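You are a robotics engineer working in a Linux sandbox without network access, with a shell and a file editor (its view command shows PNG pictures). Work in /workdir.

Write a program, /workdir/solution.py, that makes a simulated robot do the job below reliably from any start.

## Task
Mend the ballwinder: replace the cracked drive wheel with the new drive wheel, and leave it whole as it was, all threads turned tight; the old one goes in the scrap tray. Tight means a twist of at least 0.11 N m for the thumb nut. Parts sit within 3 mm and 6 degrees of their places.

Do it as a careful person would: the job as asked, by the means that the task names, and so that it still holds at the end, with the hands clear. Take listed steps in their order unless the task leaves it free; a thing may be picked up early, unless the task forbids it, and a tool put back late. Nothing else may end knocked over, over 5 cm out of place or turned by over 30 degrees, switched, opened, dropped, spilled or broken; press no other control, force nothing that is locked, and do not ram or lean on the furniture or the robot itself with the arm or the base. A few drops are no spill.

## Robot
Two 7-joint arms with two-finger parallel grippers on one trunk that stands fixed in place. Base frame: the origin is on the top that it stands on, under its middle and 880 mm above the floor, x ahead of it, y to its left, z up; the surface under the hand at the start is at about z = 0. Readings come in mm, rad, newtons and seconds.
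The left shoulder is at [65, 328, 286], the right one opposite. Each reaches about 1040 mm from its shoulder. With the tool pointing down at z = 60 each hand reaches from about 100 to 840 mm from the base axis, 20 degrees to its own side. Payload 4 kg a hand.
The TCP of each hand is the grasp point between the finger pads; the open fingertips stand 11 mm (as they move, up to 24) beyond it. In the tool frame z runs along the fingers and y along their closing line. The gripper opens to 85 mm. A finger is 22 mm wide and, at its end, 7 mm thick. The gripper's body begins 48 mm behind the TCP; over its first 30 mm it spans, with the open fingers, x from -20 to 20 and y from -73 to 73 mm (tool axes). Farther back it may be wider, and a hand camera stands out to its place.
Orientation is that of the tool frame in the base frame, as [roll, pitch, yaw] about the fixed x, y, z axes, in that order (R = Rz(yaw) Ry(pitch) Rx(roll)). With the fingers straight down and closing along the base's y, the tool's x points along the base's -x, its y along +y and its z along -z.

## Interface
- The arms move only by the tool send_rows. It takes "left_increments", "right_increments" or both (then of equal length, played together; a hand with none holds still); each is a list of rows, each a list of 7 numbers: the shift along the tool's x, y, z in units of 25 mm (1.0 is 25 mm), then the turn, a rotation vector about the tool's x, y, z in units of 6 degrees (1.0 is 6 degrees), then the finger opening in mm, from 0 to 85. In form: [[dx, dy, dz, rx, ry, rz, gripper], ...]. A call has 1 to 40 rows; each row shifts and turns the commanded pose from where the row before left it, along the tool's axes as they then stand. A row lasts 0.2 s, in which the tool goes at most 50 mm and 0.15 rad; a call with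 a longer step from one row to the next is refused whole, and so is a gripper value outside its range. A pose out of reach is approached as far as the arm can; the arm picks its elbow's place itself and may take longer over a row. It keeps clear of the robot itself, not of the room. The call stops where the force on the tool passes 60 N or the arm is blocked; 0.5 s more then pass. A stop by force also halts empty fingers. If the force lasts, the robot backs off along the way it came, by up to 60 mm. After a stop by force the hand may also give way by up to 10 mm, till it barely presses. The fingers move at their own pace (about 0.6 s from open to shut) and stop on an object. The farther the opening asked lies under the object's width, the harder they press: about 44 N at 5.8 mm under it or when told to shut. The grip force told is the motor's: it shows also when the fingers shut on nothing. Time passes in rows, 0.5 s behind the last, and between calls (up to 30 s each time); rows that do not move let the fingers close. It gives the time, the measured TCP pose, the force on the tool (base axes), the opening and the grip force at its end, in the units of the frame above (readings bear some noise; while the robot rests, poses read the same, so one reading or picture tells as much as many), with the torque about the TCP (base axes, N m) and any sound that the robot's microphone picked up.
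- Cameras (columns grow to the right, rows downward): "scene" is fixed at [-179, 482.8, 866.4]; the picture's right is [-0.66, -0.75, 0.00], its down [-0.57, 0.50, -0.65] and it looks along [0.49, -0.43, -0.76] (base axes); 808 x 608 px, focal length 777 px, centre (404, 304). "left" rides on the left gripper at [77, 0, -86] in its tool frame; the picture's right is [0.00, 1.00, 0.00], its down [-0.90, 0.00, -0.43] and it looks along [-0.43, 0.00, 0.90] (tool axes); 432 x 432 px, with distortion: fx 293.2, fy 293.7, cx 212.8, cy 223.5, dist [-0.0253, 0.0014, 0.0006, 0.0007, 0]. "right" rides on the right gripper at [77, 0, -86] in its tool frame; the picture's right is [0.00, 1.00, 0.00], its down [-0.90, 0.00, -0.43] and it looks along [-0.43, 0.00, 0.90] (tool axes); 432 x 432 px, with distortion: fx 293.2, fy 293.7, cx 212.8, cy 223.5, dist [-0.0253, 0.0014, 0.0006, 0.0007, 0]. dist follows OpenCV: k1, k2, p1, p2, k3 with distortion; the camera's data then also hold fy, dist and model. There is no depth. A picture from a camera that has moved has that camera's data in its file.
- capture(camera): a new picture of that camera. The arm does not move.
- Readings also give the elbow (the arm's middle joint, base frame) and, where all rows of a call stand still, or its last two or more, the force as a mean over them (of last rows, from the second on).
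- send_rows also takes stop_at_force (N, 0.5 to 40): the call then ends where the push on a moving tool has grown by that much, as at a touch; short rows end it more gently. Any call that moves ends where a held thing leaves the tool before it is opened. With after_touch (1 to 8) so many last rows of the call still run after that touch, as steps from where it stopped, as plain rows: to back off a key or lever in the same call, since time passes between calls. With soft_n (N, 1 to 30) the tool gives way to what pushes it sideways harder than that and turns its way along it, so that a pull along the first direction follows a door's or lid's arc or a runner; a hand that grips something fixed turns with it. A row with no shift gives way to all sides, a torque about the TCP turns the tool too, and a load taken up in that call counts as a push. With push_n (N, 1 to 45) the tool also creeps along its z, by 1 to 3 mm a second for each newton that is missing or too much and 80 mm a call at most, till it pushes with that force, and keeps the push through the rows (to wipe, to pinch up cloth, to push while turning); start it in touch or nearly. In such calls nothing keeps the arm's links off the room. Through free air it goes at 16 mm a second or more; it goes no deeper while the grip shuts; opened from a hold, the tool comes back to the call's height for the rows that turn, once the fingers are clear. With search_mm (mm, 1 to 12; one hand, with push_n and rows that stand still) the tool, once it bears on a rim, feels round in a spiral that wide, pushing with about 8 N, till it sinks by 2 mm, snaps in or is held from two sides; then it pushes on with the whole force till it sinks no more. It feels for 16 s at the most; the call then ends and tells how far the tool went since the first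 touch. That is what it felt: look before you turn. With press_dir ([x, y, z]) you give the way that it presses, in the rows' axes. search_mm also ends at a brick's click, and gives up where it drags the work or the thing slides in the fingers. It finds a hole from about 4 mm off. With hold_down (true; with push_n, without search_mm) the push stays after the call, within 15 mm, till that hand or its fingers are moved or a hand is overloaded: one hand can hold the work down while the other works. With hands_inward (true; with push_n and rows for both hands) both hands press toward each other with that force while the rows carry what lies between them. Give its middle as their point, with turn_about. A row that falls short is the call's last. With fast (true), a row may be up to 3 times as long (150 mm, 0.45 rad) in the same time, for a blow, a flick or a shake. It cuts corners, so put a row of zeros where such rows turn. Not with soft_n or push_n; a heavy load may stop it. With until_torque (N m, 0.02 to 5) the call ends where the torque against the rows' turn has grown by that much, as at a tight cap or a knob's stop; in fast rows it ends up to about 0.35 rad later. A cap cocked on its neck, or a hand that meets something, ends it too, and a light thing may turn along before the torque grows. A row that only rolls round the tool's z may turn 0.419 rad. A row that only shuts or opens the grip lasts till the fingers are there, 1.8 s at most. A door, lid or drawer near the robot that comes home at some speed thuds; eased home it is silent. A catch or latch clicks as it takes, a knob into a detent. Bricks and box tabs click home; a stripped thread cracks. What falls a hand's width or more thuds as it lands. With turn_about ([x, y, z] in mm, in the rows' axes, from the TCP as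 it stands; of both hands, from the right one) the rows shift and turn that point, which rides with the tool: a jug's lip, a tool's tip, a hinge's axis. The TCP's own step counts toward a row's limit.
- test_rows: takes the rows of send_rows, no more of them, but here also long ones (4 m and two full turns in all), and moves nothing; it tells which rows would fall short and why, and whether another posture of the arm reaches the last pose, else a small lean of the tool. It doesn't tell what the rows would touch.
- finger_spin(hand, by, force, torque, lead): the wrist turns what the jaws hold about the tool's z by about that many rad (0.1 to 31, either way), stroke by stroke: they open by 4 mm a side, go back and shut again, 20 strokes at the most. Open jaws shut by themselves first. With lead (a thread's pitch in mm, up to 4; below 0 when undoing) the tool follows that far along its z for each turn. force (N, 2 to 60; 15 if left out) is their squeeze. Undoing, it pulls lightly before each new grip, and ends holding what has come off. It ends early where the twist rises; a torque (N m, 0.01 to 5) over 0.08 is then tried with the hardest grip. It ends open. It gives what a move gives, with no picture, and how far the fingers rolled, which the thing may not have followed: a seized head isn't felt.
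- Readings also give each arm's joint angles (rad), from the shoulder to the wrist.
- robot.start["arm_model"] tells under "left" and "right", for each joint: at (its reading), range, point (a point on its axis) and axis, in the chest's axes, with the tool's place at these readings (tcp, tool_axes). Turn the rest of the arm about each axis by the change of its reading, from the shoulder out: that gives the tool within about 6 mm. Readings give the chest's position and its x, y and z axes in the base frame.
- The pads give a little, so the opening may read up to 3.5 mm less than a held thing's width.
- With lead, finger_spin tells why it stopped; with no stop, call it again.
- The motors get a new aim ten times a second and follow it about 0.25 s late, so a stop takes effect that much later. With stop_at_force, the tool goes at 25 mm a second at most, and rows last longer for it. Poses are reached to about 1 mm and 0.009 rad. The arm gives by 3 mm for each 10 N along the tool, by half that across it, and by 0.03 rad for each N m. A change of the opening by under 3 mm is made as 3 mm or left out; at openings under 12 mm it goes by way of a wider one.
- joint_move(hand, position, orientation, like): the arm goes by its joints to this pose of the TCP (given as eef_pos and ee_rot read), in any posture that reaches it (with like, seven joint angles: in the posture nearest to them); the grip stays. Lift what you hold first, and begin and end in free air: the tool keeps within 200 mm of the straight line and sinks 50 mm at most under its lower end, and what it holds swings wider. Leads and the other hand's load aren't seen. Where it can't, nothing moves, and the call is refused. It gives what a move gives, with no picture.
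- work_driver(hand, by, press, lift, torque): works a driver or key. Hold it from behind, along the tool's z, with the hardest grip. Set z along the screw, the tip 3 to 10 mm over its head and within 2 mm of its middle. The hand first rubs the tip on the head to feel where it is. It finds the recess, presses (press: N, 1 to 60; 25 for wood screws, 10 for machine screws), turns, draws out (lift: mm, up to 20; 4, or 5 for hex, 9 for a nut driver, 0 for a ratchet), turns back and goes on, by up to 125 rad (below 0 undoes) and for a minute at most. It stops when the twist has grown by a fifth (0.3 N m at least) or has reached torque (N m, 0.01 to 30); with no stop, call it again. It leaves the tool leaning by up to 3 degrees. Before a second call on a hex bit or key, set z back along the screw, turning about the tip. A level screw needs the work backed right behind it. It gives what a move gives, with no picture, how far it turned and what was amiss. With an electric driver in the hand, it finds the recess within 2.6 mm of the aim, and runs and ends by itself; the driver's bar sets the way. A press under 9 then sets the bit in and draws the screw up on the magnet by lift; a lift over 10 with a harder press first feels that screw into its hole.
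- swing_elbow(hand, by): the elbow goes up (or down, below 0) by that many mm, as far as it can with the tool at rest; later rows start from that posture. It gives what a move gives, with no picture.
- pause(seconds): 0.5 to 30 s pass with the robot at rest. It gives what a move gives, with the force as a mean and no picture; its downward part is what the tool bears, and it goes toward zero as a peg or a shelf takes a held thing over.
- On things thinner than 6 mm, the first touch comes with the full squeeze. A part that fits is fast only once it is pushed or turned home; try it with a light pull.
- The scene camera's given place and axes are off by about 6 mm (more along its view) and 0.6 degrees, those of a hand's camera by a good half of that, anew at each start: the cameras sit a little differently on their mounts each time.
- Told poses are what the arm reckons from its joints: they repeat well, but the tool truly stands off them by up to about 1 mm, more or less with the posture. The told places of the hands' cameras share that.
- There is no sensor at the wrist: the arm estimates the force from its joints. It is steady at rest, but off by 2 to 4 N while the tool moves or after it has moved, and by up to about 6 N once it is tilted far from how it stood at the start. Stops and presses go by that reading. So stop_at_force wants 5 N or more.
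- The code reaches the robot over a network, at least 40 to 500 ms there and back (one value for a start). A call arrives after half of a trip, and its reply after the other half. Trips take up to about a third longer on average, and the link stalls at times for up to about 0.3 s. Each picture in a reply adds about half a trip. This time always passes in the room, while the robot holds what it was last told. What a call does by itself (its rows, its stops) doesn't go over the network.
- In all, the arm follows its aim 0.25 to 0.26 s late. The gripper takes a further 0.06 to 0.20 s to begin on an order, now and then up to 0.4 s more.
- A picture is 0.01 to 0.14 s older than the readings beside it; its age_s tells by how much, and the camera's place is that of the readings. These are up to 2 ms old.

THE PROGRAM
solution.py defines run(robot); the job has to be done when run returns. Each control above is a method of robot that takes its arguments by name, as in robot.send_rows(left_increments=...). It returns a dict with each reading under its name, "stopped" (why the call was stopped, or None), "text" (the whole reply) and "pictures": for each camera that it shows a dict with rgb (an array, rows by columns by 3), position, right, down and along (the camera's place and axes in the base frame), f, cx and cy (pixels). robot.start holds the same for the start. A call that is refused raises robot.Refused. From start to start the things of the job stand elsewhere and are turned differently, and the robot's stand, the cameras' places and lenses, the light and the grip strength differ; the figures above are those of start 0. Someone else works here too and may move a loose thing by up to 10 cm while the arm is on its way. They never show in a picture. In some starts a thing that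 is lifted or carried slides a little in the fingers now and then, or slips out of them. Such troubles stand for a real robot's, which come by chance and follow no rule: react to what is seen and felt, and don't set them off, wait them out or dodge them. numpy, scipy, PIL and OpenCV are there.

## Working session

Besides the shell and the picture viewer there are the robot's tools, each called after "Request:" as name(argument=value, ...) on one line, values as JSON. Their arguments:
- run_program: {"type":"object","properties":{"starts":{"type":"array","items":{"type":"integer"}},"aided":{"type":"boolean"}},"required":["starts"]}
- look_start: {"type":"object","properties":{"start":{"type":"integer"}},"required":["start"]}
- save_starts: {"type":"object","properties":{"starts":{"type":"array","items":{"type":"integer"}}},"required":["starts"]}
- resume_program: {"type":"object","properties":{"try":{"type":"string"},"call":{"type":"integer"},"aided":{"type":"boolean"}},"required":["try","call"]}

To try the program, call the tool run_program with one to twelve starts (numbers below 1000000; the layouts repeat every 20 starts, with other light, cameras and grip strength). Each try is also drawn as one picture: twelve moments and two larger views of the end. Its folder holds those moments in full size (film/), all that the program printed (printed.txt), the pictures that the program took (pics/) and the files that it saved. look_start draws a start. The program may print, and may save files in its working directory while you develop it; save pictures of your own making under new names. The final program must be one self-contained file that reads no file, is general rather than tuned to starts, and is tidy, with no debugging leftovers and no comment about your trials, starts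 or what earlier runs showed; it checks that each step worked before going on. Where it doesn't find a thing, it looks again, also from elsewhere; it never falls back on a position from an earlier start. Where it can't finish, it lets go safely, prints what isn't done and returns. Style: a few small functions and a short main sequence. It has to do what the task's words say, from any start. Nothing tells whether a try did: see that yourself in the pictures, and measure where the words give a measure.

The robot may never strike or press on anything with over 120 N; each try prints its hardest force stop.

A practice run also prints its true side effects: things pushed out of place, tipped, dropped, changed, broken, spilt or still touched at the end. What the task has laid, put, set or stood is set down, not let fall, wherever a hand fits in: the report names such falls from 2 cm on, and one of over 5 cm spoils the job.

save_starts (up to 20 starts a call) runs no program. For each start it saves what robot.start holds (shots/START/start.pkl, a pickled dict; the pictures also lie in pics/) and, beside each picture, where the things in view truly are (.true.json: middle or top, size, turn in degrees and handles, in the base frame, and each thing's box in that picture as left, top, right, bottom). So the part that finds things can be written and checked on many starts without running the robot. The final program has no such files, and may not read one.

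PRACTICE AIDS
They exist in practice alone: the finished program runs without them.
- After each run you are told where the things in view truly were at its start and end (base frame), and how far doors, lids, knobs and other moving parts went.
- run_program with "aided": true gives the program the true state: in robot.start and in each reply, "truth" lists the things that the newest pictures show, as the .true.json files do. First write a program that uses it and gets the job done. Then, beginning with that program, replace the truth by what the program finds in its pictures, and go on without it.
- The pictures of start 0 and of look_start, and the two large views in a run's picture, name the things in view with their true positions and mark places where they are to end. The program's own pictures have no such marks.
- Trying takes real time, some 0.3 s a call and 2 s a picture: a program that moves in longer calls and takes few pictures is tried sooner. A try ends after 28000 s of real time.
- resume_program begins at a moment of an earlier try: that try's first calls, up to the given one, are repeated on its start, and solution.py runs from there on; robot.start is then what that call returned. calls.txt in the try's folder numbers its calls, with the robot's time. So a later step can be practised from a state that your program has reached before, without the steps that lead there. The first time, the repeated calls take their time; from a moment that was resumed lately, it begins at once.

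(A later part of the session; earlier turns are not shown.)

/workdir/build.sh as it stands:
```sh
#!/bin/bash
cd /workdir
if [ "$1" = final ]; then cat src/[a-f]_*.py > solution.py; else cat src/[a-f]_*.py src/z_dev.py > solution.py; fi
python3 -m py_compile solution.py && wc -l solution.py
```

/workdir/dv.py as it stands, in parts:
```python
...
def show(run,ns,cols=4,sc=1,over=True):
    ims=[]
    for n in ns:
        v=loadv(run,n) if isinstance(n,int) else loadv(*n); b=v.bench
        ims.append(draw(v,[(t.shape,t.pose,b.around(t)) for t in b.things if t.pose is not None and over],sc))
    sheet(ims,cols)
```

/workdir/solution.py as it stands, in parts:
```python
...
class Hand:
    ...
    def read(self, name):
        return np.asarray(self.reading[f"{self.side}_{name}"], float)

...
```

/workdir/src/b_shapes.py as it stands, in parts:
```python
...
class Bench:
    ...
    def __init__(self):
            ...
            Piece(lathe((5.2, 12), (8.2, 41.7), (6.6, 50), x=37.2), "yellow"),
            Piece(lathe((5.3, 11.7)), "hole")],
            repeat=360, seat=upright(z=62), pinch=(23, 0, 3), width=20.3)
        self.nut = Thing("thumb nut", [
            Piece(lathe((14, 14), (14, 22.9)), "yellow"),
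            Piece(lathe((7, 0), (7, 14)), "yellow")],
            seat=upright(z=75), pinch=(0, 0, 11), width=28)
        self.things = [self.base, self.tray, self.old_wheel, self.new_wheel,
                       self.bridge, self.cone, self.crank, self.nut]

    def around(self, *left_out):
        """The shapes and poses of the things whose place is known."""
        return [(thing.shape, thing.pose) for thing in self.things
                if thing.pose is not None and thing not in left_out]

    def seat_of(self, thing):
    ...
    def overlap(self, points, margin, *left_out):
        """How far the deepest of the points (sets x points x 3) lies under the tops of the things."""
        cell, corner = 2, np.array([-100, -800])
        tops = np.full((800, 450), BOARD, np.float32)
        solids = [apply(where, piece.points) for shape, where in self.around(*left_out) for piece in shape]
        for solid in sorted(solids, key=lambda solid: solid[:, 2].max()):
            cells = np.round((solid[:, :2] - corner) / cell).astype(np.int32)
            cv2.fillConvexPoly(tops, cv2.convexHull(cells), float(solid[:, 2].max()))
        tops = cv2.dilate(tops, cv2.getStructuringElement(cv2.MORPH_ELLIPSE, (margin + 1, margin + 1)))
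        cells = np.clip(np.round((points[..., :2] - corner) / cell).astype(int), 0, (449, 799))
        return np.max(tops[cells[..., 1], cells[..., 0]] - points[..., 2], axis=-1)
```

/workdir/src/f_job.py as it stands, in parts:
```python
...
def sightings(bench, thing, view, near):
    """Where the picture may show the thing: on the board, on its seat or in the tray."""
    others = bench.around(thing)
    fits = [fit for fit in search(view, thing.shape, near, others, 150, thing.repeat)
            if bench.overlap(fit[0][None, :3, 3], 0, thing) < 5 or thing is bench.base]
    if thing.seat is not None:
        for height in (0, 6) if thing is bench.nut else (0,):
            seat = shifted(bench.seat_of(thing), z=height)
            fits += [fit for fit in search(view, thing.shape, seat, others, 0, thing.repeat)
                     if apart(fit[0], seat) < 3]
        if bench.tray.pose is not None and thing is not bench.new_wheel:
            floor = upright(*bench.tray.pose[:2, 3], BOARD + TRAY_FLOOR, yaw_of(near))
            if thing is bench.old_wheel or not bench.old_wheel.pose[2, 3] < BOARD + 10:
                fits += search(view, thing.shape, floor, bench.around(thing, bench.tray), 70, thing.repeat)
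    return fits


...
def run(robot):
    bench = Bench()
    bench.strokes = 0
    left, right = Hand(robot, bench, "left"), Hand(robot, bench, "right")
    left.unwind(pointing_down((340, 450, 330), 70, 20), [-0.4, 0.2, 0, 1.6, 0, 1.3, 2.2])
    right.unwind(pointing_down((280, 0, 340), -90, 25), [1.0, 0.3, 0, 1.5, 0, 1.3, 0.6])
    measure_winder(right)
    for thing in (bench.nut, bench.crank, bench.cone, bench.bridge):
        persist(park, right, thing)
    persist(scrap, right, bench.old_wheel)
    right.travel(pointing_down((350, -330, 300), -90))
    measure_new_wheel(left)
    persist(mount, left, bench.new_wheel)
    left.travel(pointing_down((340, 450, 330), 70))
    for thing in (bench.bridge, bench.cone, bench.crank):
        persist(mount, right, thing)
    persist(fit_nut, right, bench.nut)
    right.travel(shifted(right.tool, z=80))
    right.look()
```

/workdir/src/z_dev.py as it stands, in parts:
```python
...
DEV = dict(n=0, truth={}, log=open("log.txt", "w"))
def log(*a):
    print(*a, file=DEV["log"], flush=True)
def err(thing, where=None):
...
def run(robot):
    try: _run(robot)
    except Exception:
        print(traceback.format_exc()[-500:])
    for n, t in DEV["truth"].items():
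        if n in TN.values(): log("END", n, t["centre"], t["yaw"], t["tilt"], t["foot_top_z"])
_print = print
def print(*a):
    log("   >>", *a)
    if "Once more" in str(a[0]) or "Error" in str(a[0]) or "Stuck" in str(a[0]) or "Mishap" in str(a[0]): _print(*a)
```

```bash
cd /workdir && cat src/c_vision.py src/d_find.py; cat dv.py; nproc; free -g
```

```text
# ---------------------------------------------------------------- seeing

EDGE_FLOOR = {"red": 0.008, "green": 0.003, "yellow": 0.006, "light": 0.06, "dark": 0.03, "hole": 0.04}
Outline = namedtuple("Outline", "points normals shades")


def finger_solids(opening):
    """The fingers and their links as convex solids in the tool frame."""
    half, tip = opening / 2, np.interp(opening, (30, 50, 70, 85), (FINGERTIP, 22, 17, 11))
    finger = [(11, half - 0.5, tip), (11, half + 8, tip), (11, half - 0.5, tip - 39),
              (10, half + 18, tip - 12), (14, half + 24, tip - 39)]
    link = [(15, half + 3, tip - 36), (15, half + 30, tip - 32), (21, half / 2 + 3, -48), (21, 78, -48)]
    return [np.array([(front * x, side * y, z) for x, y, z in section for front in (-1, 1)])
            for section in (finger, link) for side in (-1, 1)]


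class Mount:
    """Where a hand's camera sits in the tool frame: as told, and a correction in the camera's axes."""

    def __init__(self, picture, tool):
        camera = pose(picture["position"])
        axes = np.column_stack([picture[key] for key in ("right", "down", "along")])
        camera[:3, :3] = Rotation.from_matrix(axes).as_matrix()
        self.told, self.correction = inverse(tool) @ camera, np.zeros(6)

    def pose(self):
        return self.told @ pose(self.correction[:3], self.correction[3:])


class View:
    """One picture of a hand's camera, with the pose of the tool and the opening of its fingers."""

    def __init__(self, picture, tool, opening, mount):
        self.tool, self.opening, self.mount = tool, opening, mount
        self.focal = np.array([picture["f"], picture.get("fy", picture["f"])])
        self.centre = np.array([picture["cx"], picture["cy"]])
        self.distortion = picture.get("dist", np.zeros(5))
        rgb = cv2.GaussianBlur(np.asarray(picture["rgb"], np.float32), (0, 0), 0.7)
        self.size = np.array(rgb.shape[1::-1])
        red, green, blue = rgb.transpose(2, 0, 1)
        total = red + green + blue + 40
        light = total / cv2.GaussianBlur(total, (0, 0), 8)
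        self.shades = {"red": (red - green) / total, "green": (green - np.maximum(red, blue)) / total,
                       "yellow": (np.minimum(red, green) - blue) / total,
                       "light": light, "dark": -light, "hole": -light}

    def project(self, points):
        local = apply(inverse(self.tool @ self.mount.pose()), points)
        flat = np.clip(local[..., :2] / np.maximum(local[..., 2:], 1), -2.5, 2.5)
        x, y = flat[..., 0], flat[..., 1]
        k1, k2, p1, p2 = self.distortion[:4]
        r2 = x * x + y * y
        bent = flat * (1 + k1 * r2 + k2 * r2 * r2)[..., None]
        bent[..., 0] += 2 * p1 * x * y + p2 * (r2 + 2 * x * x)
        bent[..., 1] += 2 * p2 * x * y + p1 * (r2 + 2 * y * y)
        return bent * self.focal + self.centre

    def sample(self, shade, pixels):
        flat = pixels.astype(np.float32).reshape(len(pixels), -1, 2)
        values = cv2.remap(self.shades[shade], flat, None, cv2.INTER_LINEAR, borderMode=cv2.BORDER_REPLICATE)
        return values.reshape(pixels.shape[:-1])

    def clear(self, pixels):
        """Which pixels lie in the picture and beside the gripper."""
        free = np.all((pixels > 4) & (pixels < self.size - (5, 26)), axis=-1)
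        for solid in finger_solids(self.opening):
            free &= ~covered(pixels, self.project(apply(self.tool, solid)), 3)
        return free


def hull_of(pixels):
    """A convex outline: the indices of its corners, and the sides and outward normals from them on."""
    order = cv2.convexHull(pixels.astype(np.float32), returnPoints=False).ravel()
    sides = np.roll(pixels[order], -1, axis=0) - pixels[order]
    lengths = np.linalg.norm(sides, axis=1) + 1e-9
    return order, lengths, sides[:, ::-1] * (1, -1) / lengths[:, None]


def covered(pixels, corners, margin):
    order, _, normals = hull_of(corners)
    within = pixels @ normals.T < np.sum(corners[order] * normals, axis=1) + margin
    return within.all(axis=-1) & (len(order) > 2)


def outline(view, shape, where, others=(), spacing=4):
    """Points on the visible silhouette of a shape (in its frame), with their normals in the picture."""
    solids = [apply(where, piece.points) for piece in shape]
    around = [apply(place, piece.points) for other, place in others for piece in other]
    drawn = [view.project(solid) for solid in solids + around]
    points, normals, shades = [], [], []
    for index, piece in enumerate(shape):
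        if not piece.shade:
            continue
        order, lengths, outward = hull_of(drawn[index])
        ends = np.cumsum(lengths)
        stops = np.arange(0, ends[-1], spacing)
        side = np.searchsorted(ends, stops)
        share = (1 - (ends[side] - stops) / lengths[side])[:, None]
        rim = piece.points[order[side]] * (1 - share) + piece.points[np.roll(order, -1)[side]] * share
        world = apply(where, rim)
        pixels = view.project(world)
        seen = view.clear(pixels)
        for number, solid in enumerate(solids + around):
            same_shade = number < len(shape) and shape[number].shade == piece.shade
            if number != index:
                in_front = same_shade | (solid[:, 2].max() > world[:, 2] + 3)
                seen &= ~(in_front & covered(pixels, drawn[number], 0 if same_shade else 2))
        points.append(rim[seen])
        normals.append(outward[side][seen])
        shades += [piece.shade] * int(seen.sum())
    return Outline(np.vstack(points), np.vstack(normals), np.array(shades, str))


def edges_near(view, line, where, reach):
    """For each outline point the pixel of the best edge within reach, and a weight (0: no edge)."""
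    pixels = view.project(apply(where, line.points))
    steps = np.arange(-reach - 1.5, reach + 1.6, 0.5)
    offsets, weights = np.zeros(len(pixels)), np.zeros(len(pixels))
    for shade in set(line.shades):
        chosen = line.shades == shade
        normals = line.normals[chosen][:, None]
        across = pixels[chosen][:, None] + steps[:, None] * normals
        profile = np.mean([view.sample(shade, across + k * normals[..., ::-1] * (1, -1))
                           for k in (-1.5, 0, 1.5)], axis=0)
        fall = (profile[:, :-4] - profile[:, 4:]) / 2 / EDGE_FLOOR[shade]
        left, middle, right = fall[:, :-2], fall[:, 1:-1], fall[:, 2:]
        peaks = np.where((middle >= left) & (middle > right) & (middle > 1), middle, 0)
        best = np.argmax(peaks * np.exp(-(steps[3:-3] / reach) ** 2), axis=1)
        row = np.arange(len(best))
        a, b, c = left[row, best], middle[row, best], right[row, best]
        offsets[chosen] = steps[3:-3][best] + 0.25 * (a - c) / np.minimum(a - 2 * b + c, -1e-6)
        weights[chosen] = np.minimum(peaks[row, best] / 3, 1)
    return pixels + np.where(weights > 0, offsets, 0)[:, None] * line.normals, weights


def adjust(views, scene, spread, reaches):
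    """Find the values for which scene(values), a list of (shape, pose, hiders), fits the views.

    The values are expected to be 0 within spread. Returns them and the share of the outlines met.
    """
    spread = np.asarray(spread, float)
    values = np.zeros(len(spread))
    for reach in reaches:
        sights = []
        for number, (shape, where, others) in enumerate(scene(values)):
            for view in views:
                line = outline(view, shape, where, others)
                if len(line.points):
                    sights.append((number, view, line, *edges_near(view, line, where, reach)))
        if sum(len(sight[3]) for sight in sights) < 12:
            return values, 0.0

        def misfit(trial):
            things = scene(trial)
            return np.concatenate([np.sum((view.project(apply(things[number][1], line.points)) - found)
                                          * line.normals, axis=1) for number, view, line, found, _ in sights])

        strength = np.concatenate([sight[4] for sight in sights])
        error = misfit(values)
        slopes = np.column_stack([(misfit(values + 0.01 * axis) - error) / 0.01 for axis in np.eye(len(values))])
        step = np.zeros(len(values))
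        for width in np.geomspace(reach, max(reach / 4, 0.8), 5):
            weights = strength / (1 + ((error + slopes @ step) / width) ** 2) ** 2
            normal = slopes.T @ (slopes * weights[:, None]) + np.diag(spread ** -2)
            step = -np.linalg.solve(normal, slopes.T @ (weights * error) + values / spread ** 2)
        values = values + step
    return values, float(np.mean((strength > 0) & (np.abs(misfit(values)) < 1.5)))


def fit_pose(views, shape, guess, others, spread=(6, 6, 0.01, 0.01, 0.01, 6), reaches=(7, 4, 2.5)):
    """The pose near the guess that fits the views, and the share of the outline that is met."""
    step, share = adjust(views, lambda step: [(shape, nudged(guess, step), others)], spread, reaches)
    where = nudged(guess, step)
    seen, whole = (sum(len(outline(view, shape, where, hiders).points) for view in views) for hiders in (others, ()))
    return where, share * min(1, seen / (0.4 * whole + 1))


def candidates(view, shape, guess, others, radius, turns):
    """The likeliest poses within the radius of the guess, turned about the upright by the turns."""
    def grid(reach, step):
        marks = np.arange(-int(reach / step), int(reach / step) + 1) * step
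        return np.array([(x, y, 0) for x in marks for y in marks], float)

    offsets, hits = grid(min(radius, 32), 4), []
    for tile in grid(radius + 31, 64):
        for turn in turns:
            where = nudged(guess, np.r_[tile, 0, 0, turn])
            line = outline(view, shape, where, others, spacing=7)
            if len(line.points) < 6:
                continue
            pixels = view.project(apply(where, line.points) + offsets[:, None])
            score = np.zeros(len(offsets))
            for shade in set(line.shades):
                chosen = line.shades == shade
                spots, across = pixels[:, chosen], 3 * line.normals[chosen]
                contrast = view.sample(shade, spots - across) - view.sample(shade, spots + across)
                score += np.tanh(contrast / (10 * EDGE_FLOOR[shade])).sum(axis=1)
            hits.append((score.max() / (len(line.points) + 6), shifted(where, *offsets[score.argmax()])))
    return [where for _, where in sorted(hits, key=lambda hit: -hit[0])[:5]]


def search(view, shape, guess, others, radius, repeat):
    """Fits of a shape within the radius of the guess and at any turn, the best first."""
    turns = np.arange(-repeat / 2, repeat / 2, 6) if repeat else [0]
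    fits = [fit_pose([view], shape, where, others)
            for where in candidates(view, shape, guess, others, radius, turns)]
    return sorted(fits, key=lambda fit: -fit[1]) + [(guess, 0.0)]


import pickle,glob,sys,time
for f in ('a_head','b_shapes','c_vision','d_find'): exec(open(f'/workdir/src/{f}.py').read())
np.set_printoptions(precision=2, suppress=True, linewidth=170)
def load(f,mount=None):
    d=pickle.load(open('/workdir/runs/'+f+'.pkl','rb')); h=list(d['pictures'])[0]
    T=np.eye(4); T[:3,:3]=Rotation.from_euler('xyz',d[h+'_ee_rot']).as_matrix(); T[:3,3]=d[h+'_eef_pos']
    M=Mount(d['pictures'][h],T)
    if 'told' in d: M.told=d['told']
    else: M.told=pose((77,0,-86))@pose(turn=(0,-25.5,0))@upright(yaw=90)
    if mount is not None: M.correction=mount
    v=View(d['pictures'][h],T,d[h+'_gripper_width'],M); v.camera=lambda: v.tool@M.pose()
    v.rgb=np.asarray(d['pictures'][h]['rgb']); v.truth={t['name']:t for t in d.get('truth',[]) if 'centre' in t}; v.name=f
    return v
def draw(v,things,sc=2,crop=None,fingers=False,all_=False,bg=None):
    im=cv2.cvtColor(v.rgb,cv2.COLOR_RGB2BGR) if bg is None else bg
    im=cv2.resize(im,None,fx=sc,fy=sc,interpolation=cv2.INTER_CUBIC)
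    P=lambda p:(int(round((p[0]+.5)*sc-.5)),int(round((p[1]+.5)*sc-.5)))
    for shape,where,others in things:
        l=outline(v,shape,where,others)
        if not len(l.points): continue
        px=v.project(apply(where,l.points)); f,w=edges_near(v,l,where,2.5)
        for p,q,ww in zip(px,f,w):
            cv2.circle(im,P(p),1,(0,255,0) if ww>0 and np.linalg.norm(p-q)<1.5 else (255,0,255),-1)
    if fingers:
        for s in finger_solids(v.opening):
            q=v.project(apply(v.tool,s)); o=hull_of(q)[0]
            cv2.polylines(im,[np.array([P(p) for p in q[o]])],True,(0,255,255),1)
    if crop is not None:
        x,y,r=crop; im=cv2.getRectSubPix(im,(2*r*sc,2*r*sc),(x*sc,y*sc))
    cv2.putText(im,v.name,(4,14),0,0.45,(0,255,255),1)
    return im
def sheet(ims,cols,out='my/m1.png'):
    ims=list(ims)
    while len(ims)%cols: ims.append(np.zeros_like(ims[0]))
    cv2.imwrite(out,np.vstack([np.hstack(ims[i:i+cols]) for i in range(0,len(ims),cols)]))
def loadv(run,n):
    d=pickle.load(open('/workdir/runs/%s/v%03d.pkl'%(run,n),'rb'))
    v=load('%s/v%03d'%(run,n),d['mount']); v.poses=d['poses']; v.load=d['load']; v.d=d
    v.bench=Bench()
    for t in v.bench.things: t.pose=d['poses'][t.name]
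    return v
def show(run,ns,cols=4,sc=1,over=True):
    ims=[]
    for n in ns:
        v=loadv(run,n) if isinstance(n,int) else loadv(*n); b=v.bench
        ims.append(draw(v,[(t.shape,t.pose,b.around(t)) for t in b.things if t.pose is not None and over],sc))
    sheet(ims,cols)
2
               total        used        free      shared  buff/cache   available
Mem:               3           0           3           0           0           3
Swap:              0           0           0
```

```bash
cd /workdir && python3 - <<'E'
s=open('src/z_dev.py').read()
s=s.replace('''def log(*a):
    print(*a, file=DEV["log"], flush=True)''','''_print = print
def log(*a):
    _print(*a, file=DEV["log"], flush=True)''')
s=s.replace('''_print = print
def print(*a):''','''def print(*a):''')
s=s.replace('''        print(traceback.format_exc()[-500:])''','''        log(traceback.format_exc()); _print(traceback.format_exc()[-300:])''')
open('src/z_dev.py','w').write(s)
E
./build.sh; cd /tmp && python3 -c "
import runpy
g=runpy.run_path('/workdir/solution.py')
g['log']('x'); g['print']('Once more hi'); print(open('log.txt').read())
"; ls /workdir/runs | tail -20
```

```text
1025 solution.py
Once more hi
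x
   >> Once more hi

014_start1
014_start14
014_start2
014_start5
015_start0
015_start1
015_start14
015_start7
016_start0
016_start10
016_start11
016_start14
016_start2
016_start3
016_start4
016_start5
016_start6
016_start7
016_start8
016_start9
```

Request:
run_program(starts=[1,0], aided=true)

```text
start 1: the program ran to its end; ended at 285 s after 145 calls; force stops 0; side effects: none; picture: runs/017_start1/film.png
truly, at the start (base frame, mm): drive wheel middle [266.0, 378.0, 25.0], turned 161.0 degrees; winder bridge middle [204.0, 168.0, 69.0], turned -90.0 degrees; winder crank middle [196.0, 114.0, 99.0], turned -120.0 degrees; winder cone middle [204.0, 207.0, 119.0], turned -90.0 degrees; thumb nut middle [204.0, 130.0, 99.0], turned -90.0 degrees; cracked drive wheel middle [204.0, 130.0, 51.0], turned -90.0 degrees; scrap tray top [310.0, -155.0, 16.0], turned -90.0 degrees; leaflet middle [536.0, 30.0, 133.0], turned -88.0 degrees; paste dauber middle [450.0, 420.0, 30.0], turned 90.0 degrees; paste pot middle [460.0, 500.0, 15.0], turned -90.0 degrees; scrap tray middle [310.0, -155.0, 25.0], turned -90.0 degrees; winder repair board middle [270.0, 165.0, 6.0], turned -90.0 degrees; pattern weight middle [570.0, 570.0, 23.0], turned 90.0 degrees; ballwinder base middle [204.0, 165.0, 71.0], turned -90.0 degrees; pattern weight middle [570.0, 650.0, 23.0], turned 90.0 degrees; card embosser crank middle [740.0, 388.0, 115.0], turned to 0.0 degrees (shut 0.0, open 360.0)
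truly, at the end (base frame, mm): drive wheel middle [266.0, 378.0, 25.0], turned 161.0 degrees; winder bridge middle [348.0, 221.0, 17.0], turned -90.0 degrees; winder crank middle [348.0, 114.0, 37.0], turned -91.0 degrees; winder cone middle [349.0, -20.0, 57.0], turned -89.0 degrees; thumb nut middle [349.0, 45.0, 24.0], turned 55.0 degrees; cracked drive wheel middle [311.0, -153.0, 29.0], turned -127.0 degrees; scrap tray top [310.0, -155.0, 16.0], turned -90.0 degrees; scrap tray middle [310.0, -155.0, 25.0], turned -90.0 degrees; leaflet middle [536.0, 30.0, 133.0], turned -88.0 degrees; yellow t-shirt middle [539.0, -287.0, 38.0], its own corners (two of the hem, then the upper outer ends) [[458.0, -296.0, 6.0], [523.0, -282.0, 6.0], [587.0, -386.0, 6.0], [481.0, -220.0, 6.0]], the middle of its top edge [619.0, -309.0, 6.0], 19% lying open; paste dauber middle [450.0, 420.0, 30.0], turned 90.0 degrees; sewing basket middle [530.0, -302.0, 45.0], turned -90.0 degrees; paste pot middle [460.0, 500.0, 15.0], turned -90.0 degrees; bag sealer plug middle [343.0, -470.0, 85.0], turned -90.0 degrees; pattern weight middle [570.0, 570.0, 23.0], turned 90.0 degrees; winder repair board middle [270.0, 165.0, 6.0], turned -90.0 degrees
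truly, parts that move: card embosser crank turns from 0 (shut) to 360 (open) degrees: 0 at the start, 0 to 0 on the way, 0 at the end; card embosser roller turns from 0 (shut) to 360 (open) degrees: 0 at the start, 0 to 0 on the way, 0 at the end; card embosser lower roller turns from 0 (shut) to 360 (open) degrees: 0 at the start, 0 to 0 on the way, 0 at the end
Once more: the cracked wheel is not seen where it was set down.
ght(-280, -100))
                ~~~~^^^^^^^^^^^^^^^^^^^^^^^^^^^^^^^^^^^^^^^^^^^^^^^^^^^^
  File "solution.py", line 995, in g
    r = f(*a, **k)
  File "solution.py", line 579, in find
    raise Stuck(f"the {thing.name} is nowhere to be seen")
<run_path>.Stuck: the scrap tray is nowhere to be seen

start 0: the program ran to its end; ended at 282 s after 147 calls; force stops 0; side effects: none; picture: runs/017_start0/film.png
truly, at the start (base frame, mm): drive wheel middle [307.0, 340.0, 25.0], turned -8.0 degrees; winder bridge middle [254.0, 118.0, 69.0], turned -90.0 degrees; winder crank middle [246.0, 64.0, 99.0], turned -120.0 degrees; winder cone middle [254.0, 157.0, 119.0], turned -90.0 degrees; thumb nut middle [254.0, 80.0, 99.0], turned -90.0 degrees; cracked drive wheel middle [254.0, 80.0, 51.0], turned -90.0 degrees; scrap tray top [360.0, -205.0, 16.0], turned -90.0 degrees; paste dauber middle [500.0, 370.0, 30.0], turned 90.0 degrees; leaflet middle [580.0, -28.0, 133.0], turned -90.0 degrees; paste pot middle [510.0, 450.0, 15.0], turned -90.0 degrees; winder repair board middle [320.0, 115.0, 6.0], turned -90.0 degrees; ballwinder base middle [254.0, 115.0, 71.0], turned -90.0 degrees; scrap tray middle [360.0, -205.0, 25.0], turned -90.0 degrees; pattern weight middle [620.0, 520.0, 23.0], turned 90.0 degrees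; card embosser crank middle [790.0, 338.0, 115.0], turned to 0.0 degrees (shut 0.0, open 360.0); pattern weight middle [620.0, 600.0, 23.0], turned 90.0 degrees
truly, at the end (base frame, mm): drive wheel middle [307.0, 340.0, 25.0], turned -8.0 degrees; winder bridge middle [398.0, 171.0, 17.0], turned -90.0 degrees; winder crank middle [399.0, 64.0, 37.0], turned -91.0 degrees; winder cone middle [399.0, -69.0, 57.0], turned -90.0 degrees; thumb nut middle [397.0, -5.0, 24.0], turned 75.0 degrees; cracked drive wheel middle [360.0, -204.0, 29.0], turned -131.0 degrees; scrap tray top [360.0, -205.0, 16.0], turned -90.0 degrees; scrap tray middle [360.0, -205.0, 25.0], turned -90.0 degrees; leaflet middle [580.0, -28.0, 133.0], turned -90.0 degrees; yellow t-shirt middle [589.0, -337.0, 38.0], its own corners (two of the hem, then the upper outer ends) [[508.0, -346.0, 6.0], [573.0, -332.0, 6.0], [637.0, -436.0, 6.0], [531.0, -270.0, 6.0]], the middle of its top edge [669.0, -359.0, 6.0], 19% lying open; sewing basket middle [580.0, -352.0, 45.0], turned -90.0 degrees; paste dauber middle [500.0, 370.0, 30.0], turned 90.0 degrees; paste pot middle [510.0, 450.0, 15.0], turned -90.0 degrees; bag sealer plug middle [393.0, -520.0, 85.0], turned -90.0 degrees; button press ram middle [790.0, -300.0, 111.0], slid to -0.0 (shut 0.0, open 44.0); button press lever middle [842.0, -300.0, 302.0], turned to -55.0 degrees (shut -55.0, open -5.0)
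truly, parts that move: card embosser crank turns from 0 (shut) to 360 (open) degrees: 0 at the start, 0 to 0 on the way, 0 at the end; card embosser roller turns from 0 (shut) to 360 (open) degrees: 0 at the start, 0 to 0 on the way, 0 at the end; card embosser lower roller turns from 0 (shut) to 360 (open) degrees: 0 at the start, 0 to 0 on the way, 0 at the end; card embosser roller yoke slides from 0 (shut) to 4 (open) mm: 0 at the start, 0 to 0 on the way, 0 at the end; button press ram slides from 0 (shut) to 44 (open) mm: -0 at the start, -0 to -0 on the way, -0 at the end; button press lever turns from -55 (shut) to -5 (open) degrees: -55 at the start, -55 to -55 on the way, -55 at the end
Once more: the cracked wheel is not seen where it was set down.
ght(-280, -100))
                ~~~~^^^^^^^^^^^^^^^^^^^^^^^^^^^^^^^^^^^^^^^^^^^^^^^^^^^^
  File "solution.py", line 995, in g
    r = f(*a, **k)
  File "solution.py", line 579, in find
    raise Stuck(f"the {thing.name} is nowhere to be seen")
<run_path>.Stuck: the scrap tray is nowhere to be seen
```

```bash
cd /workdir; cat runs/017_start1/log.txt | cut -c1-170; python3 -c "
from dv import *
import glob
n=len(glob.glob('runs/017_start1/v*.pkl')); print(n)
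show('017_start1',list(range(n-11,n+1)))"
```

```text
   37 v004 calibrate [-1.3 -0.9 -0.9  0.7 -3.3 -0.5] err[-0.2 -0.1  0.5] yaw+0.1
   37 v004 measure_winder err[-0.5  1.3 -0. ] yaw+0.4 TILT3
  158 v006 check_hold thumb nut old err[-0.3  0.6  0.2]  step [-0.4  0.4  0.2 -0.  -0.3 -0. ] 1.00 w 27.7 32.0
  161 v007 check_hold thumb nut old err[0.1 0.6 0.3]  step [-0.6  0.3 -0.3 -0.  -0.  -0. ] 0.91 w 27.7 31.5
  165 v008 glimpse thumb nut 0.87 err[ 0.3 -1.5 -0.5]
  167 v009 glimpse crank 0.72 err[-0.3  0.2 -0. ] yaw+1.5 TILT5
  174 v010 glimpse crank 0.61 err[-0.3 -0.3  0. ] yaw+0.8 TILT5
  175 v011 glimpse crank 0.52 err[ 0.9 -0.6  0. ] yaw+1.0 TILT3
  178 v012 check_hold crank old err[ 0.5  0.  -0.6] yaw+1.0 TILT3  step [0.1 0.1 0.  0.  2.  0.4] 0.68 w 20.5 32.3
  180 v013 check_hold crank old err[ 1.  -0.2 -0.1] yaw+1.0 TILT3  step [ 0.1  0.2 -0.4  0.   0.7 -0.1] 0.59 w 20.5 31.8
  184 v014 glimpse crank 0.71 err[ 0.3 -0.4  0. ] yaw+0.5
  186 v015 glimpse cone 0.88 err[ 0.  -0.8 -0. ]
  193 v016 glimpse cone 0.51 err[ 0.3 -1.2  0. ]
  195 v017 glimpse cone 0.90 err[ 0.1 -0.8  0. ]
  197     send ['heard: pop'] None
  197 v018 check_hold cone old err[ 0.9 -0.6 -0.2]  step [-0.3  0.   0.1  0.2 -0.5  0. ] 0.93 w 29.0 31.8
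  201 v019 check_hold cone old err[ 0.7 -0.9 -0.2]  step [ 0.4  0.2 -0.1  0.  -1.  -0. ] 0.74 w 29.0 31.9
  205 v020 glimpse cone 0.84 err[ 0.2 -0.3  0. ]
  208 v021 glimpse bridge 0.76 err[-0.1 -0.1 -0. ] yaw+0.1
  214 v022 glimpse bridge 0.77 err[ 0.4 -0.2 -0. ] yaw+0.1
  216 v023 glimpse bridge 0.62 err[ 0.8 -0.2  0. ] yaw-0.0
  219 v024 check_hold bridge old err[ 0.1 -0.8 -0.2] yaw-0.0  step [-0.2  0.1  0.3 -0.  -0.8 -0. ] 0.81 w 32.0 31.7
  221 v025 check_hold bridge old err[ 0.2 -0.2 -0. ] yaw+0.4  step [ 0.5  0.  -1.6 -0.  -0.   0.2] 0.88 w 32.0 32.1
  226 v026 glimpse bridge 0.95 err[ 0.3 -0.3  0. ] yaw-0.0
  229 v027 find scrap tray err[ 0.7  1.3 -0. ] yaw+0.2
  237 v028 glimpse cracked wheel 1.00 err[-0.4  0.6  0. ]
  243 v029 glimpse cracked wheel 0.99 err[-0.2  0.8  0. ]
  245 v030 glimpse cracked wheel 0.99 err[-0.5  1.   0. ]
  249 v031 check_hold cracked wheel old err[0.  0.5 0. ]  step [ 0.   0.  -0.1  0.1  0.  -0. ] 0.99 w 29.7 32.0
  252 v032 check_hold cracked wheel old err[1.  1.  0.1]  step [-0.3  0.  -0.2  0.  -2.4  0. ] 1.00 w 29.7 31.9
  255 v033 glimpse cracked wheel 0.26 err[ 0.5  0.5 -0. ]
   >> Once more: the cracked wheel is not seen where it was set down.
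  258 v033 empty_hand
  262 v034 find cracked wheel err[-0.7 -0.4  0. ]
Traceback (most recent call last):
  File "solution.py", line 1018, in run
    try: _run(robot)
         ~~~~^^^^^^^
  File "solution.py", line 954, in run
    persist(scrap, right, bench.old_wheel)
    ~~~~~~~^^^^^^^^^^^^^^^^^^^^^^^^^^^^^^^
  File "solution.py", line 937, in persist
    return step(hand, thing)
  File "solution.py", line 916, in scrap
    tray.pose = find(hand, tray, hand.bench.board @ upright(-280, -100))
                ~~~~^^^^^^^^^^^^^^^^^^^^^^^^^^^^^^^^^^^^^^^^^^^^^^^^^^^^
  File "solution.py", line 995, in g
    r = f(*a, **k)
  File "solution.py", line 579, in find
    raise Stuck(f"the {thing.name} is nowhere to be seen")
<run_path>.Stuck: the scrap tray is nowhere to be seen

END drive wheel [266.0, 378.0, 25.0] 161.0 0 [12.0, 38.0]
END winder bridge [348.0, 221.0, 17.0] -90.0 0 [12.0, 22.0]
END winder crank [348.0, 114.0, 37.0] -91.0 0 [12.0, 62.0]
END winder cone [349.0, -20.0, 57.0] -89.0 0 [12.0, 102.0]
END thumb nut [349.0, 45.0, 24.0] 55.0 0 [12.0, 35.0]
END cracked drive wheel [311.0, -153.0, 29.0] -127.0 0 [16.0, 42.0]
END scrap tray [310.0, -155.0, 25.0] -90.0 0 [12.0, 38.0]
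39
```

View /workdir/my/m1.png

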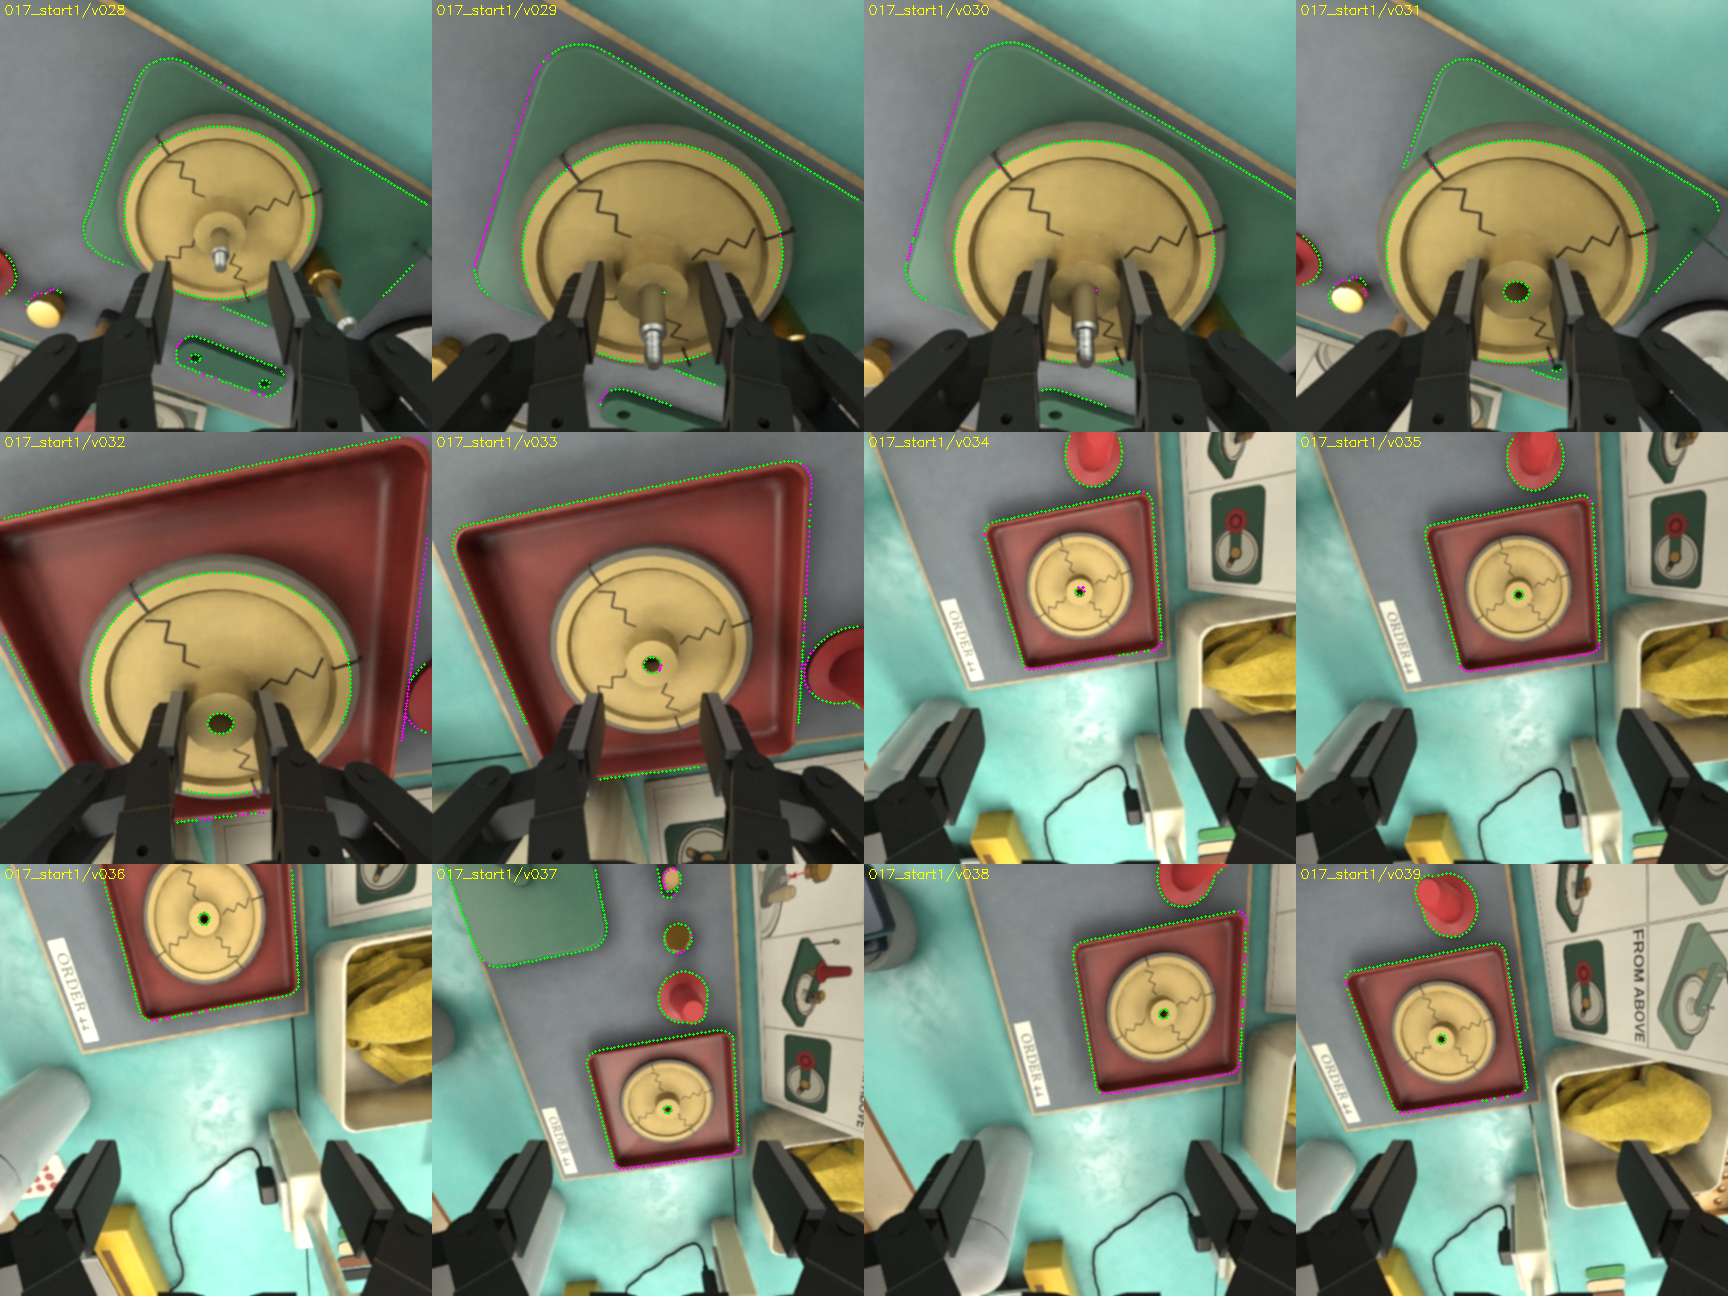

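```bash
cd /workdir && python3 - <<'E'
s=open('src/b_shapes.py').read()
s=s.replace('''    def around(self, *left_out):
        """The shapes and poses of the things whose place is known."""
        return [(thing.shape, thing.pose) for thing in self.things
                if thing.pose is not None and thing not in left_out]
''','''    def known(self, *left_out):
        """The shapes and poses of the things whose place is known."""
        return [(thing.shape, thing.pose) for thing in self.things
                if thing.pose is not None and thing not in left_out]

    def around(self, *left_out):
        """Those of them that can hide another thing from above."""
        return self.known(self.tray, *left_out)
''')
s=s.replace("for shape, where in self.around(*left_out) for piece in shape]","for shape, where in self.known(*left_out) for piece in shape]")
s=s.replace('''                       self.bridge, self.cone, self.crank, self.nut]
''','''                       self.bridge, self.cone, self.crank, self.nut]
        self.board = None  # the winder's first pose, which the free places on the board are reckoned from
        self.strokes = 0   # how many strokes it took to undo the nut
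''')
open('src/b_shapes.py','w').write(s)
s=open('src/f_job.py').read()
s=s.replace("if bench.overlap(fit[0][None, :3, 3], 0, thing) < 5 or thing is bench.base]","if thing.seat is None or bench.overlap(fit[0][None, :3, 3], 0, thing) < 5]")
s=s.replace("bench.around(thing, bench.tray), 70","others, 70")
s=s.replace("    bench.strokes = 0\n","")
open('src/f_job.py','w').write(s)
E
./build.sh
```

```text
1030 solution.py
```

Request:
run_program(starts=[1,0,7,14], aided=true)

```text
start 1: the program ran to its end; ended at 634 s after 415 calls; force stops 0; side effects: none; picture: runs/018_start1/film.png
truly, at the start (base frame, mm): drive wheel middle [266.0, 378.0, 25.0], turned 161.0 degrees; winder bridge middle [204.0, 168.0, 69.0], turned -90.0 degrees; winder crank middle [196.0, 114.0, 99.0], turned -120.0 degrees; winder cone middle [204.0, 207.0, 119.0], turned -90.0 degrees; thumb nut middle [204.0, 130.0, 99.0], turned -90.0 degrees; cracked drive wheel middle [204.0, 130.0, 51.0], turned -90.0 degrees; scrap tray top [310.0, -155.0, 16.0], turned -90.0 degrees; leaflet middle [536.0, 30.0, 133.0], turned -88.0 degrees; paste dauber middle [450.0, 420.0, 30.0], turned 90.0 degrees; paste pot middle [460.0, 500.0, 15.0], turned -90.0 degrees; scrap tray middle [310.0, -155.0, 25.0], turned -90.0 degrees; winder repair board middle [270.0, 165.0, 6.0], turned -90.0 degrees; pattern weight middle [570.0, 570.0, 23.0], turned 90.0 degrees; ballwinder base middle [204.0, 165.0, 71.0], turned -90.0 degrees; pattern weight middle [570.0, 650.0, 23.0], turned 90.0 degrees; card embosser crank middle [740.0, 388.0, 115.0], turned to 0.0 degrees (shut 0.0, open 360.0)
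truly, at the end (base frame, mm): drive wheel middle [204.0, 130.0, 51.0], turned 95.0 degrees; winder bridge middle [204.0, 169.0, 69.0], turned -90.0 degrees; winder crank middle [197.0, 114.0, 99.0], turned -117.0 degrees; winder cone middle [204.0, 207.0, 119.0], turned -89.0 degrees; thumb nut middle [204.0, 130.0, 99.0], turned 45.0 degrees; cracked drive wheel middle [310.0, -154.0, 29.0], turned -127.0 degrees; scrap tray top [310.0, -155.0, 16.0], turned -90.0 degrees; ballwinder base middle [204.0, 165.0, 71.0], turned -90.0 degrees; winder repair board middle [270.0, 165.0, 6.0], turned -90.0 degrees; leaflet middle [536.0, 30.0, 133.0], turned -88.0 degrees; scrap tray middle [310.0, -155.0, 25.0], turned -90.0 degrees; pattern weight middle [570.0, 570.0, 23.0], turned 90.0 degrees
truly, parts that move: card embosser crank turns from 0 (shut) to 360 (open) degrees: 0 at the start, 0 to 0 on the way, 0 at the end; card embosser roller turns from 0 (shut) to 360 (open) degrees: 0 at the start, 0 to 0 on the way, 0 at the end; card embosser lower roller turns from 0 (shut) to 360 (open) degrees: 0 at the start, 0 to 0 on the way, 0 at the end

start 0: the program ran to its end; ended at 367 s after 224 calls; force stops 0; side effects: mend crank is still touched; picture: runs/018_start0/film.png
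truly, at the start (base frame, mm): drive wheel middle [307.0, 340.0, 25.0], turned -8.0 degrees; winder bridge middle [254.0, 118.0, 69.0], turned -90.0 degrees; winder crank middle [246.0, 64.0, 99.0], turned -120.0 degrees; winder cone middle [254.0, 157.0, 119.0], turned -90.0 degrees; thumb nut middle [254.0, 80.0, 99.0], turned -90.0 degrees; cracked drive wheel middle [254.0, 80.0, 51.0], turned -90.0 degrees; scrap tray top [360.0, -205.0, 16.0], turned -90.0 degrees; paste dauber middle [500.0, 370.0, 30.0], turned 90.0 degrees; leaflet middle [580.0, -28.0, 133.0], turned -90.0 degrees; paste pot middle [510.0, 450.0, 15.0], turned -90.0 degrees; winder repair board middle [320.0, 115.0, 6.0], turned -90.0 degrees; ballwinder base middle [254.0, 115.0, 71.0], turned -90.0 degrees; scrap tray middle [360.0, -205.0, 25.0], turned -90.0 degrees; pattern weight middle [620.0, 520.0, 23.0], turned 90.0 degrees; card embosser crank middle [790.0, 338.0, 115.0], turned to 0.0 degrees (shut 0.0, open 360.0); pattern weight middle [620.0, 600.0, 23.0], turned 90.0 degrees
truly, at the end (base frame, mm): drive wheel middle [253.0, 80.0, 51.0], turned -62.0 degrees; winder bridge middle [254.0, 119.0, 69.0], turned -90.0 degrees; winder crank middle [398.0, 64.0, 44.0], turned -91.0 degrees; winder cone middle [254.0, 157.0, 119.0], turned -89.0 degrees; thumb nut middle [399.0, -4.0, 24.0], turned 82.0 degrees; cracked drive wheel middle [362.0, -203.0, 29.0], turned -130.0 degrees; scrap tray top [360.0, -205.0, 16.0], turned -90.0 degrees; winder repair board middle [320.0, 115.0, 6.0], turned -90.0 degrees; ballwinder base middle [254.0, 115.0, 71.0], turned -90.0 degrees; leaflet middle [580.0, -28.0, 133.0], turned -90.0 degrees; scrap tray middle [360.0, -205.0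, 25.0], turned -90.0 degrees; paste dauber middle [500.0, 370.0, 30.0], turned 90.0 degrees; paste pot middle [510.0, 450.0, 15.0], turned -90.0 degrees; card embosser roller middle [790.0, 200.0, 66.0], turned to 0.0 degrees (shut 0.0, open 360.0); card embosser lower roller middle [790.0, 200.0, 30.0], turned to 0.0 degrees (shut 0.0, open 360.0); pattern weight middle [620.0, 520.0, 23.0], turned 90.0 degrees
truly, parts that move: card embosser crank turns from 0 (shut) to 360 (open) degrees: 0 at the start, 0 to 0 on the way, 0 at the end; card embosser roller turns from 0 (shut) to 360 (open) degrees: 0 at the start, 0 to 0 on the way, 0 at the end; card embosser lower roller turns from 0 (shut) to 360 (open) degrees: 0 at the start, 0 to 0 on the way, 0 at the end; card embosser roller yoke slides from 0 (shut) to 4 (open) mm: 0 at the start, 0 to 0 on the way, 0 at the end; card embosser pressure lever turns from -40 (shut) to 10 (open) degrees: -40 at the start, -40 to -40 on the way, -40 at the end
Once more: the crank does not go down onto its seat.
~~~~~^^^^^^^^^^^^^^^^^^^^^^^^^^^^^^^^^^^^^^^^^^^^^^^^^^^^^^^^^^^^^^^^^^^^^^^^^^^^^^^^^^^^^^^^^^^^^^^^^^^^^^^^^^^
  File "solution.py", line 754, in put_down
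    raise Mishap(f"the {thing.name} did not come to stand where it should")
<run_path>.Mishap: the crank did not come to stand where it should

start 7: the program ran to its end; ended at 591 s after 398 calls; force stops 0; side effects: none; picture: runs/018_start7/film.png
truly, at the start (base frame, mm): drive wheel middle [324.0, 273.0, 25.0], turned -104.0 degrees; winder bridge middle [254.0, -32.0, 69.0], turned -90.0 degrees; winder crank middle [246.0, -86.0, 99.0], turned -120.0 degrees; winder cone middle [254.0, 7.0, 119.0], turned -90.0 degrees; thumb nut middle [254.0, -70.0, 99.0], turned -90.0 degrees; cracked drive wheel middle [254.0, -70.0, 51.0], turned -90.0 degrees; scrap tray top [360.0, -355.0, 16.0], turned -90.0 degrees; scrap tray middle [360.0, -355.0, 25.0], turned -90.0 degrees; leaflet middle [594.0, -173.0, 133.0], turned -93.0 degrees; yellow t-shirt middle [589.0, -487.0, 38.0], its own corners (two of the hem, then the upper outer ends) [[508.0, -496.0, 6.0], [573.0, -482.0, 6.0], [638.0, -586.0, 6.0], [532.0, -420.0, 6.0]], the middle of its top edge [669.0, -509.0, 6.0], 19% lying open; sewing basket middle [580.0, -502.0, 45.0], turned -90.0 degrees; paste dauber middle [500.0, 220.0, 30.0], turned 90.0 degrees; bag sealer plug middle [393.0, -670.0, 85.0], turned -90.0 degrees; winder repair board middle [320.0, -35.0, 6.0], turned -90.0 degrees; button press ram middle [790.0, -450.0, 111.0], slid to -0.0 (shut 0.0, open 44.0); ballwinder base middle [254.0, -35.0, 71.0], turned -90.0 degrees
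truly, at the end (base frame, mm): drive wheel middle [253.0, -70.0, 51.0], turned -157.0 degrees; winder bridge middle [254.0, -31.0, 69.0], turned -90.0 degrees; winder crank middle [246.0, -86.0, 99.0], turned -119.0 degrees; winder cone middle [254.0, 7.0, 119.0], turned -89.0 degrees; thumb nut middle [254.0, -70.0, 99.0], turned 51.0 degrees; cracked drive wheel middle [362.0, -354.0, 29.0], turned -152.0 degrees; scrap tray top [360.0, -355.0, 16.0], turned -90.0 degrees; ballwinder base middle [254.0, -35.0, 71.0], turned -90.0 degrees; winder repair board middle [320.0, -35.0, 6.0], turned -90.0 degrees; ink pad middle [300.0, 610.0, 8.0], turned -90.0 degrees; repair ticket middle [430.0, 610.0, 1.0], turned -90.0 degrees; scrap tray middle [360.0, -355.0, 25.0], turned -90.0 degrees; paste pot middle [510.0, 300.0, 15.0], turned -90.0 degrees; leaflet middle [594.0, -173.0, 133.0], turned -93.0 degrees; paste dauber middle [500.0, 220.0, 30.0], turned 90.0 degrees; pattern weight middle [620.0, 450.0, 23.0], turned 90.0 degrees
truly, parts that move: button press ram slides from 0 (shut) to 44 (open) mm: -0 at the start, -0 to -0 on the way, -0 at the end; button press lever turns from -55 (shut) to -5 (open) degrees: -55 at the start, -55 to -55 on the way, -55 at the end; card embosser roller turns from 0 (shut) to 360 (open) degrees: 0 at the start, 0 to 0 on the way, 0 at the end; card embosser lower roller turns from 0 (shut) to 360 (open) degrees: 0 at the start, 0 to 0 on the way, 0 at the end

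start 14: the program ran to its end; ended at 775 s after 469 calls; force stops 0; side effects: none; picture: runs/018_start14/film.png
truly, at the start (base frame, mm): drive wheel middle [354.0, 433.0, 25.0], turned 93.0 degrees; winder bridge middle [254.0, 118.0, 69.0], turned -90.0 degrees; winder crank middle [246.0, 64.0, 99.0], turned -120.0 degrees; winder cone middle [254.0, 157.0, 119.0], turned -90.0 degrees; thumb nut middle [254.0, 80.0, 99.0], turned -90.0 degrees; cracked drive wheel middle [254.0, 80.0, 51.0], turned -90.0 degrees; scrap tray top [360.0, -205.0, 16.0], turned -90.0 degrees; leaflet middle [580.0, -28.0, 133.0], turned -90.0 degrees; winder repair board middle [320.0, 115.0, 6.0], turned -90.0 degrees; ballwinder base middle [254.0, 115.0, 71.0], turned -90.0 degrees; paste pot middle [510.0, 450.0, 15.0], turned -90.0 degrees; paste dauber middle [500.0, 370.0, 30.0], turned 90.0 degrees; scrap tray middle [360.0, -205.0, 25.0], turned -90.0 degrees; pattern weight middle [620.0, 520.0, 23.0], turned 90.0 degrees; pattern weight middle [620.0, 600.0, 23.0], turned 90.0 degrees; pattern weight middle [620.0, 680.0, 23.0], turned 90.0 degrees
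truly, at the end (base frame, mm): drive wheel middle [254.0, 80.0, 51.0], turned 21.0 degrees; winder bridge middle [253.0, 119.0, 69.0], turned -90.0 degrees; winder crank middle [246.0, 64.0, 99.0], turned -119.0 degrees; winder cone middle [254.0, 157.0, 119.0], turned -86.0 degrees; thumb nut middle [254.0, 80.0, 99.0], turned 71.0 degrees; cracked drive wheel middle [361.0, -205.0, 29.0], turned -132.0 degrees; ballwinder base middle [254.0, 115.0, 71.0], turned -90.0 degrees; winder repair board middle [320.0, 115.0, 6.0], turned -90.0 degrees; paste dauber middle [500.0, 370.0, 30.0], turned 90.0 degrees; paste pot middle [510.0, 450.0, 15.0], turned -90.0 degrees; leaflet middle [580.0, -28.0, 133.0], turned -90.0 degrees; scrap tray middle [360.0, -205.0, 25.0], turned -90.0 degrees; pattern weight middle [620.0, 520.0, 23.0], turned 90.0 degrees
truly, parts that move: card embosser pressure lever turns from -40 (shut) to 10 (open) degrees: -40 at the start, -40 to -40 on the way, -40 at the end; card embosser lower roller turns from 0 (shut) to 360 (open) degrees: 0 at the start, 0 to 0 on the way, 0 at the end; card embosser roller turns from 0 (shut) to 360 (open) degrees: 0 at the start, 0 to 0 on the way, 0 at the end; card embosser roller yoke slides from 0 (shut) to 4 (open) mm: 0 at the start, 0 to 0 on the way, 0 at the end
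Once more: the thumb nut does not go down onto its seat.
```

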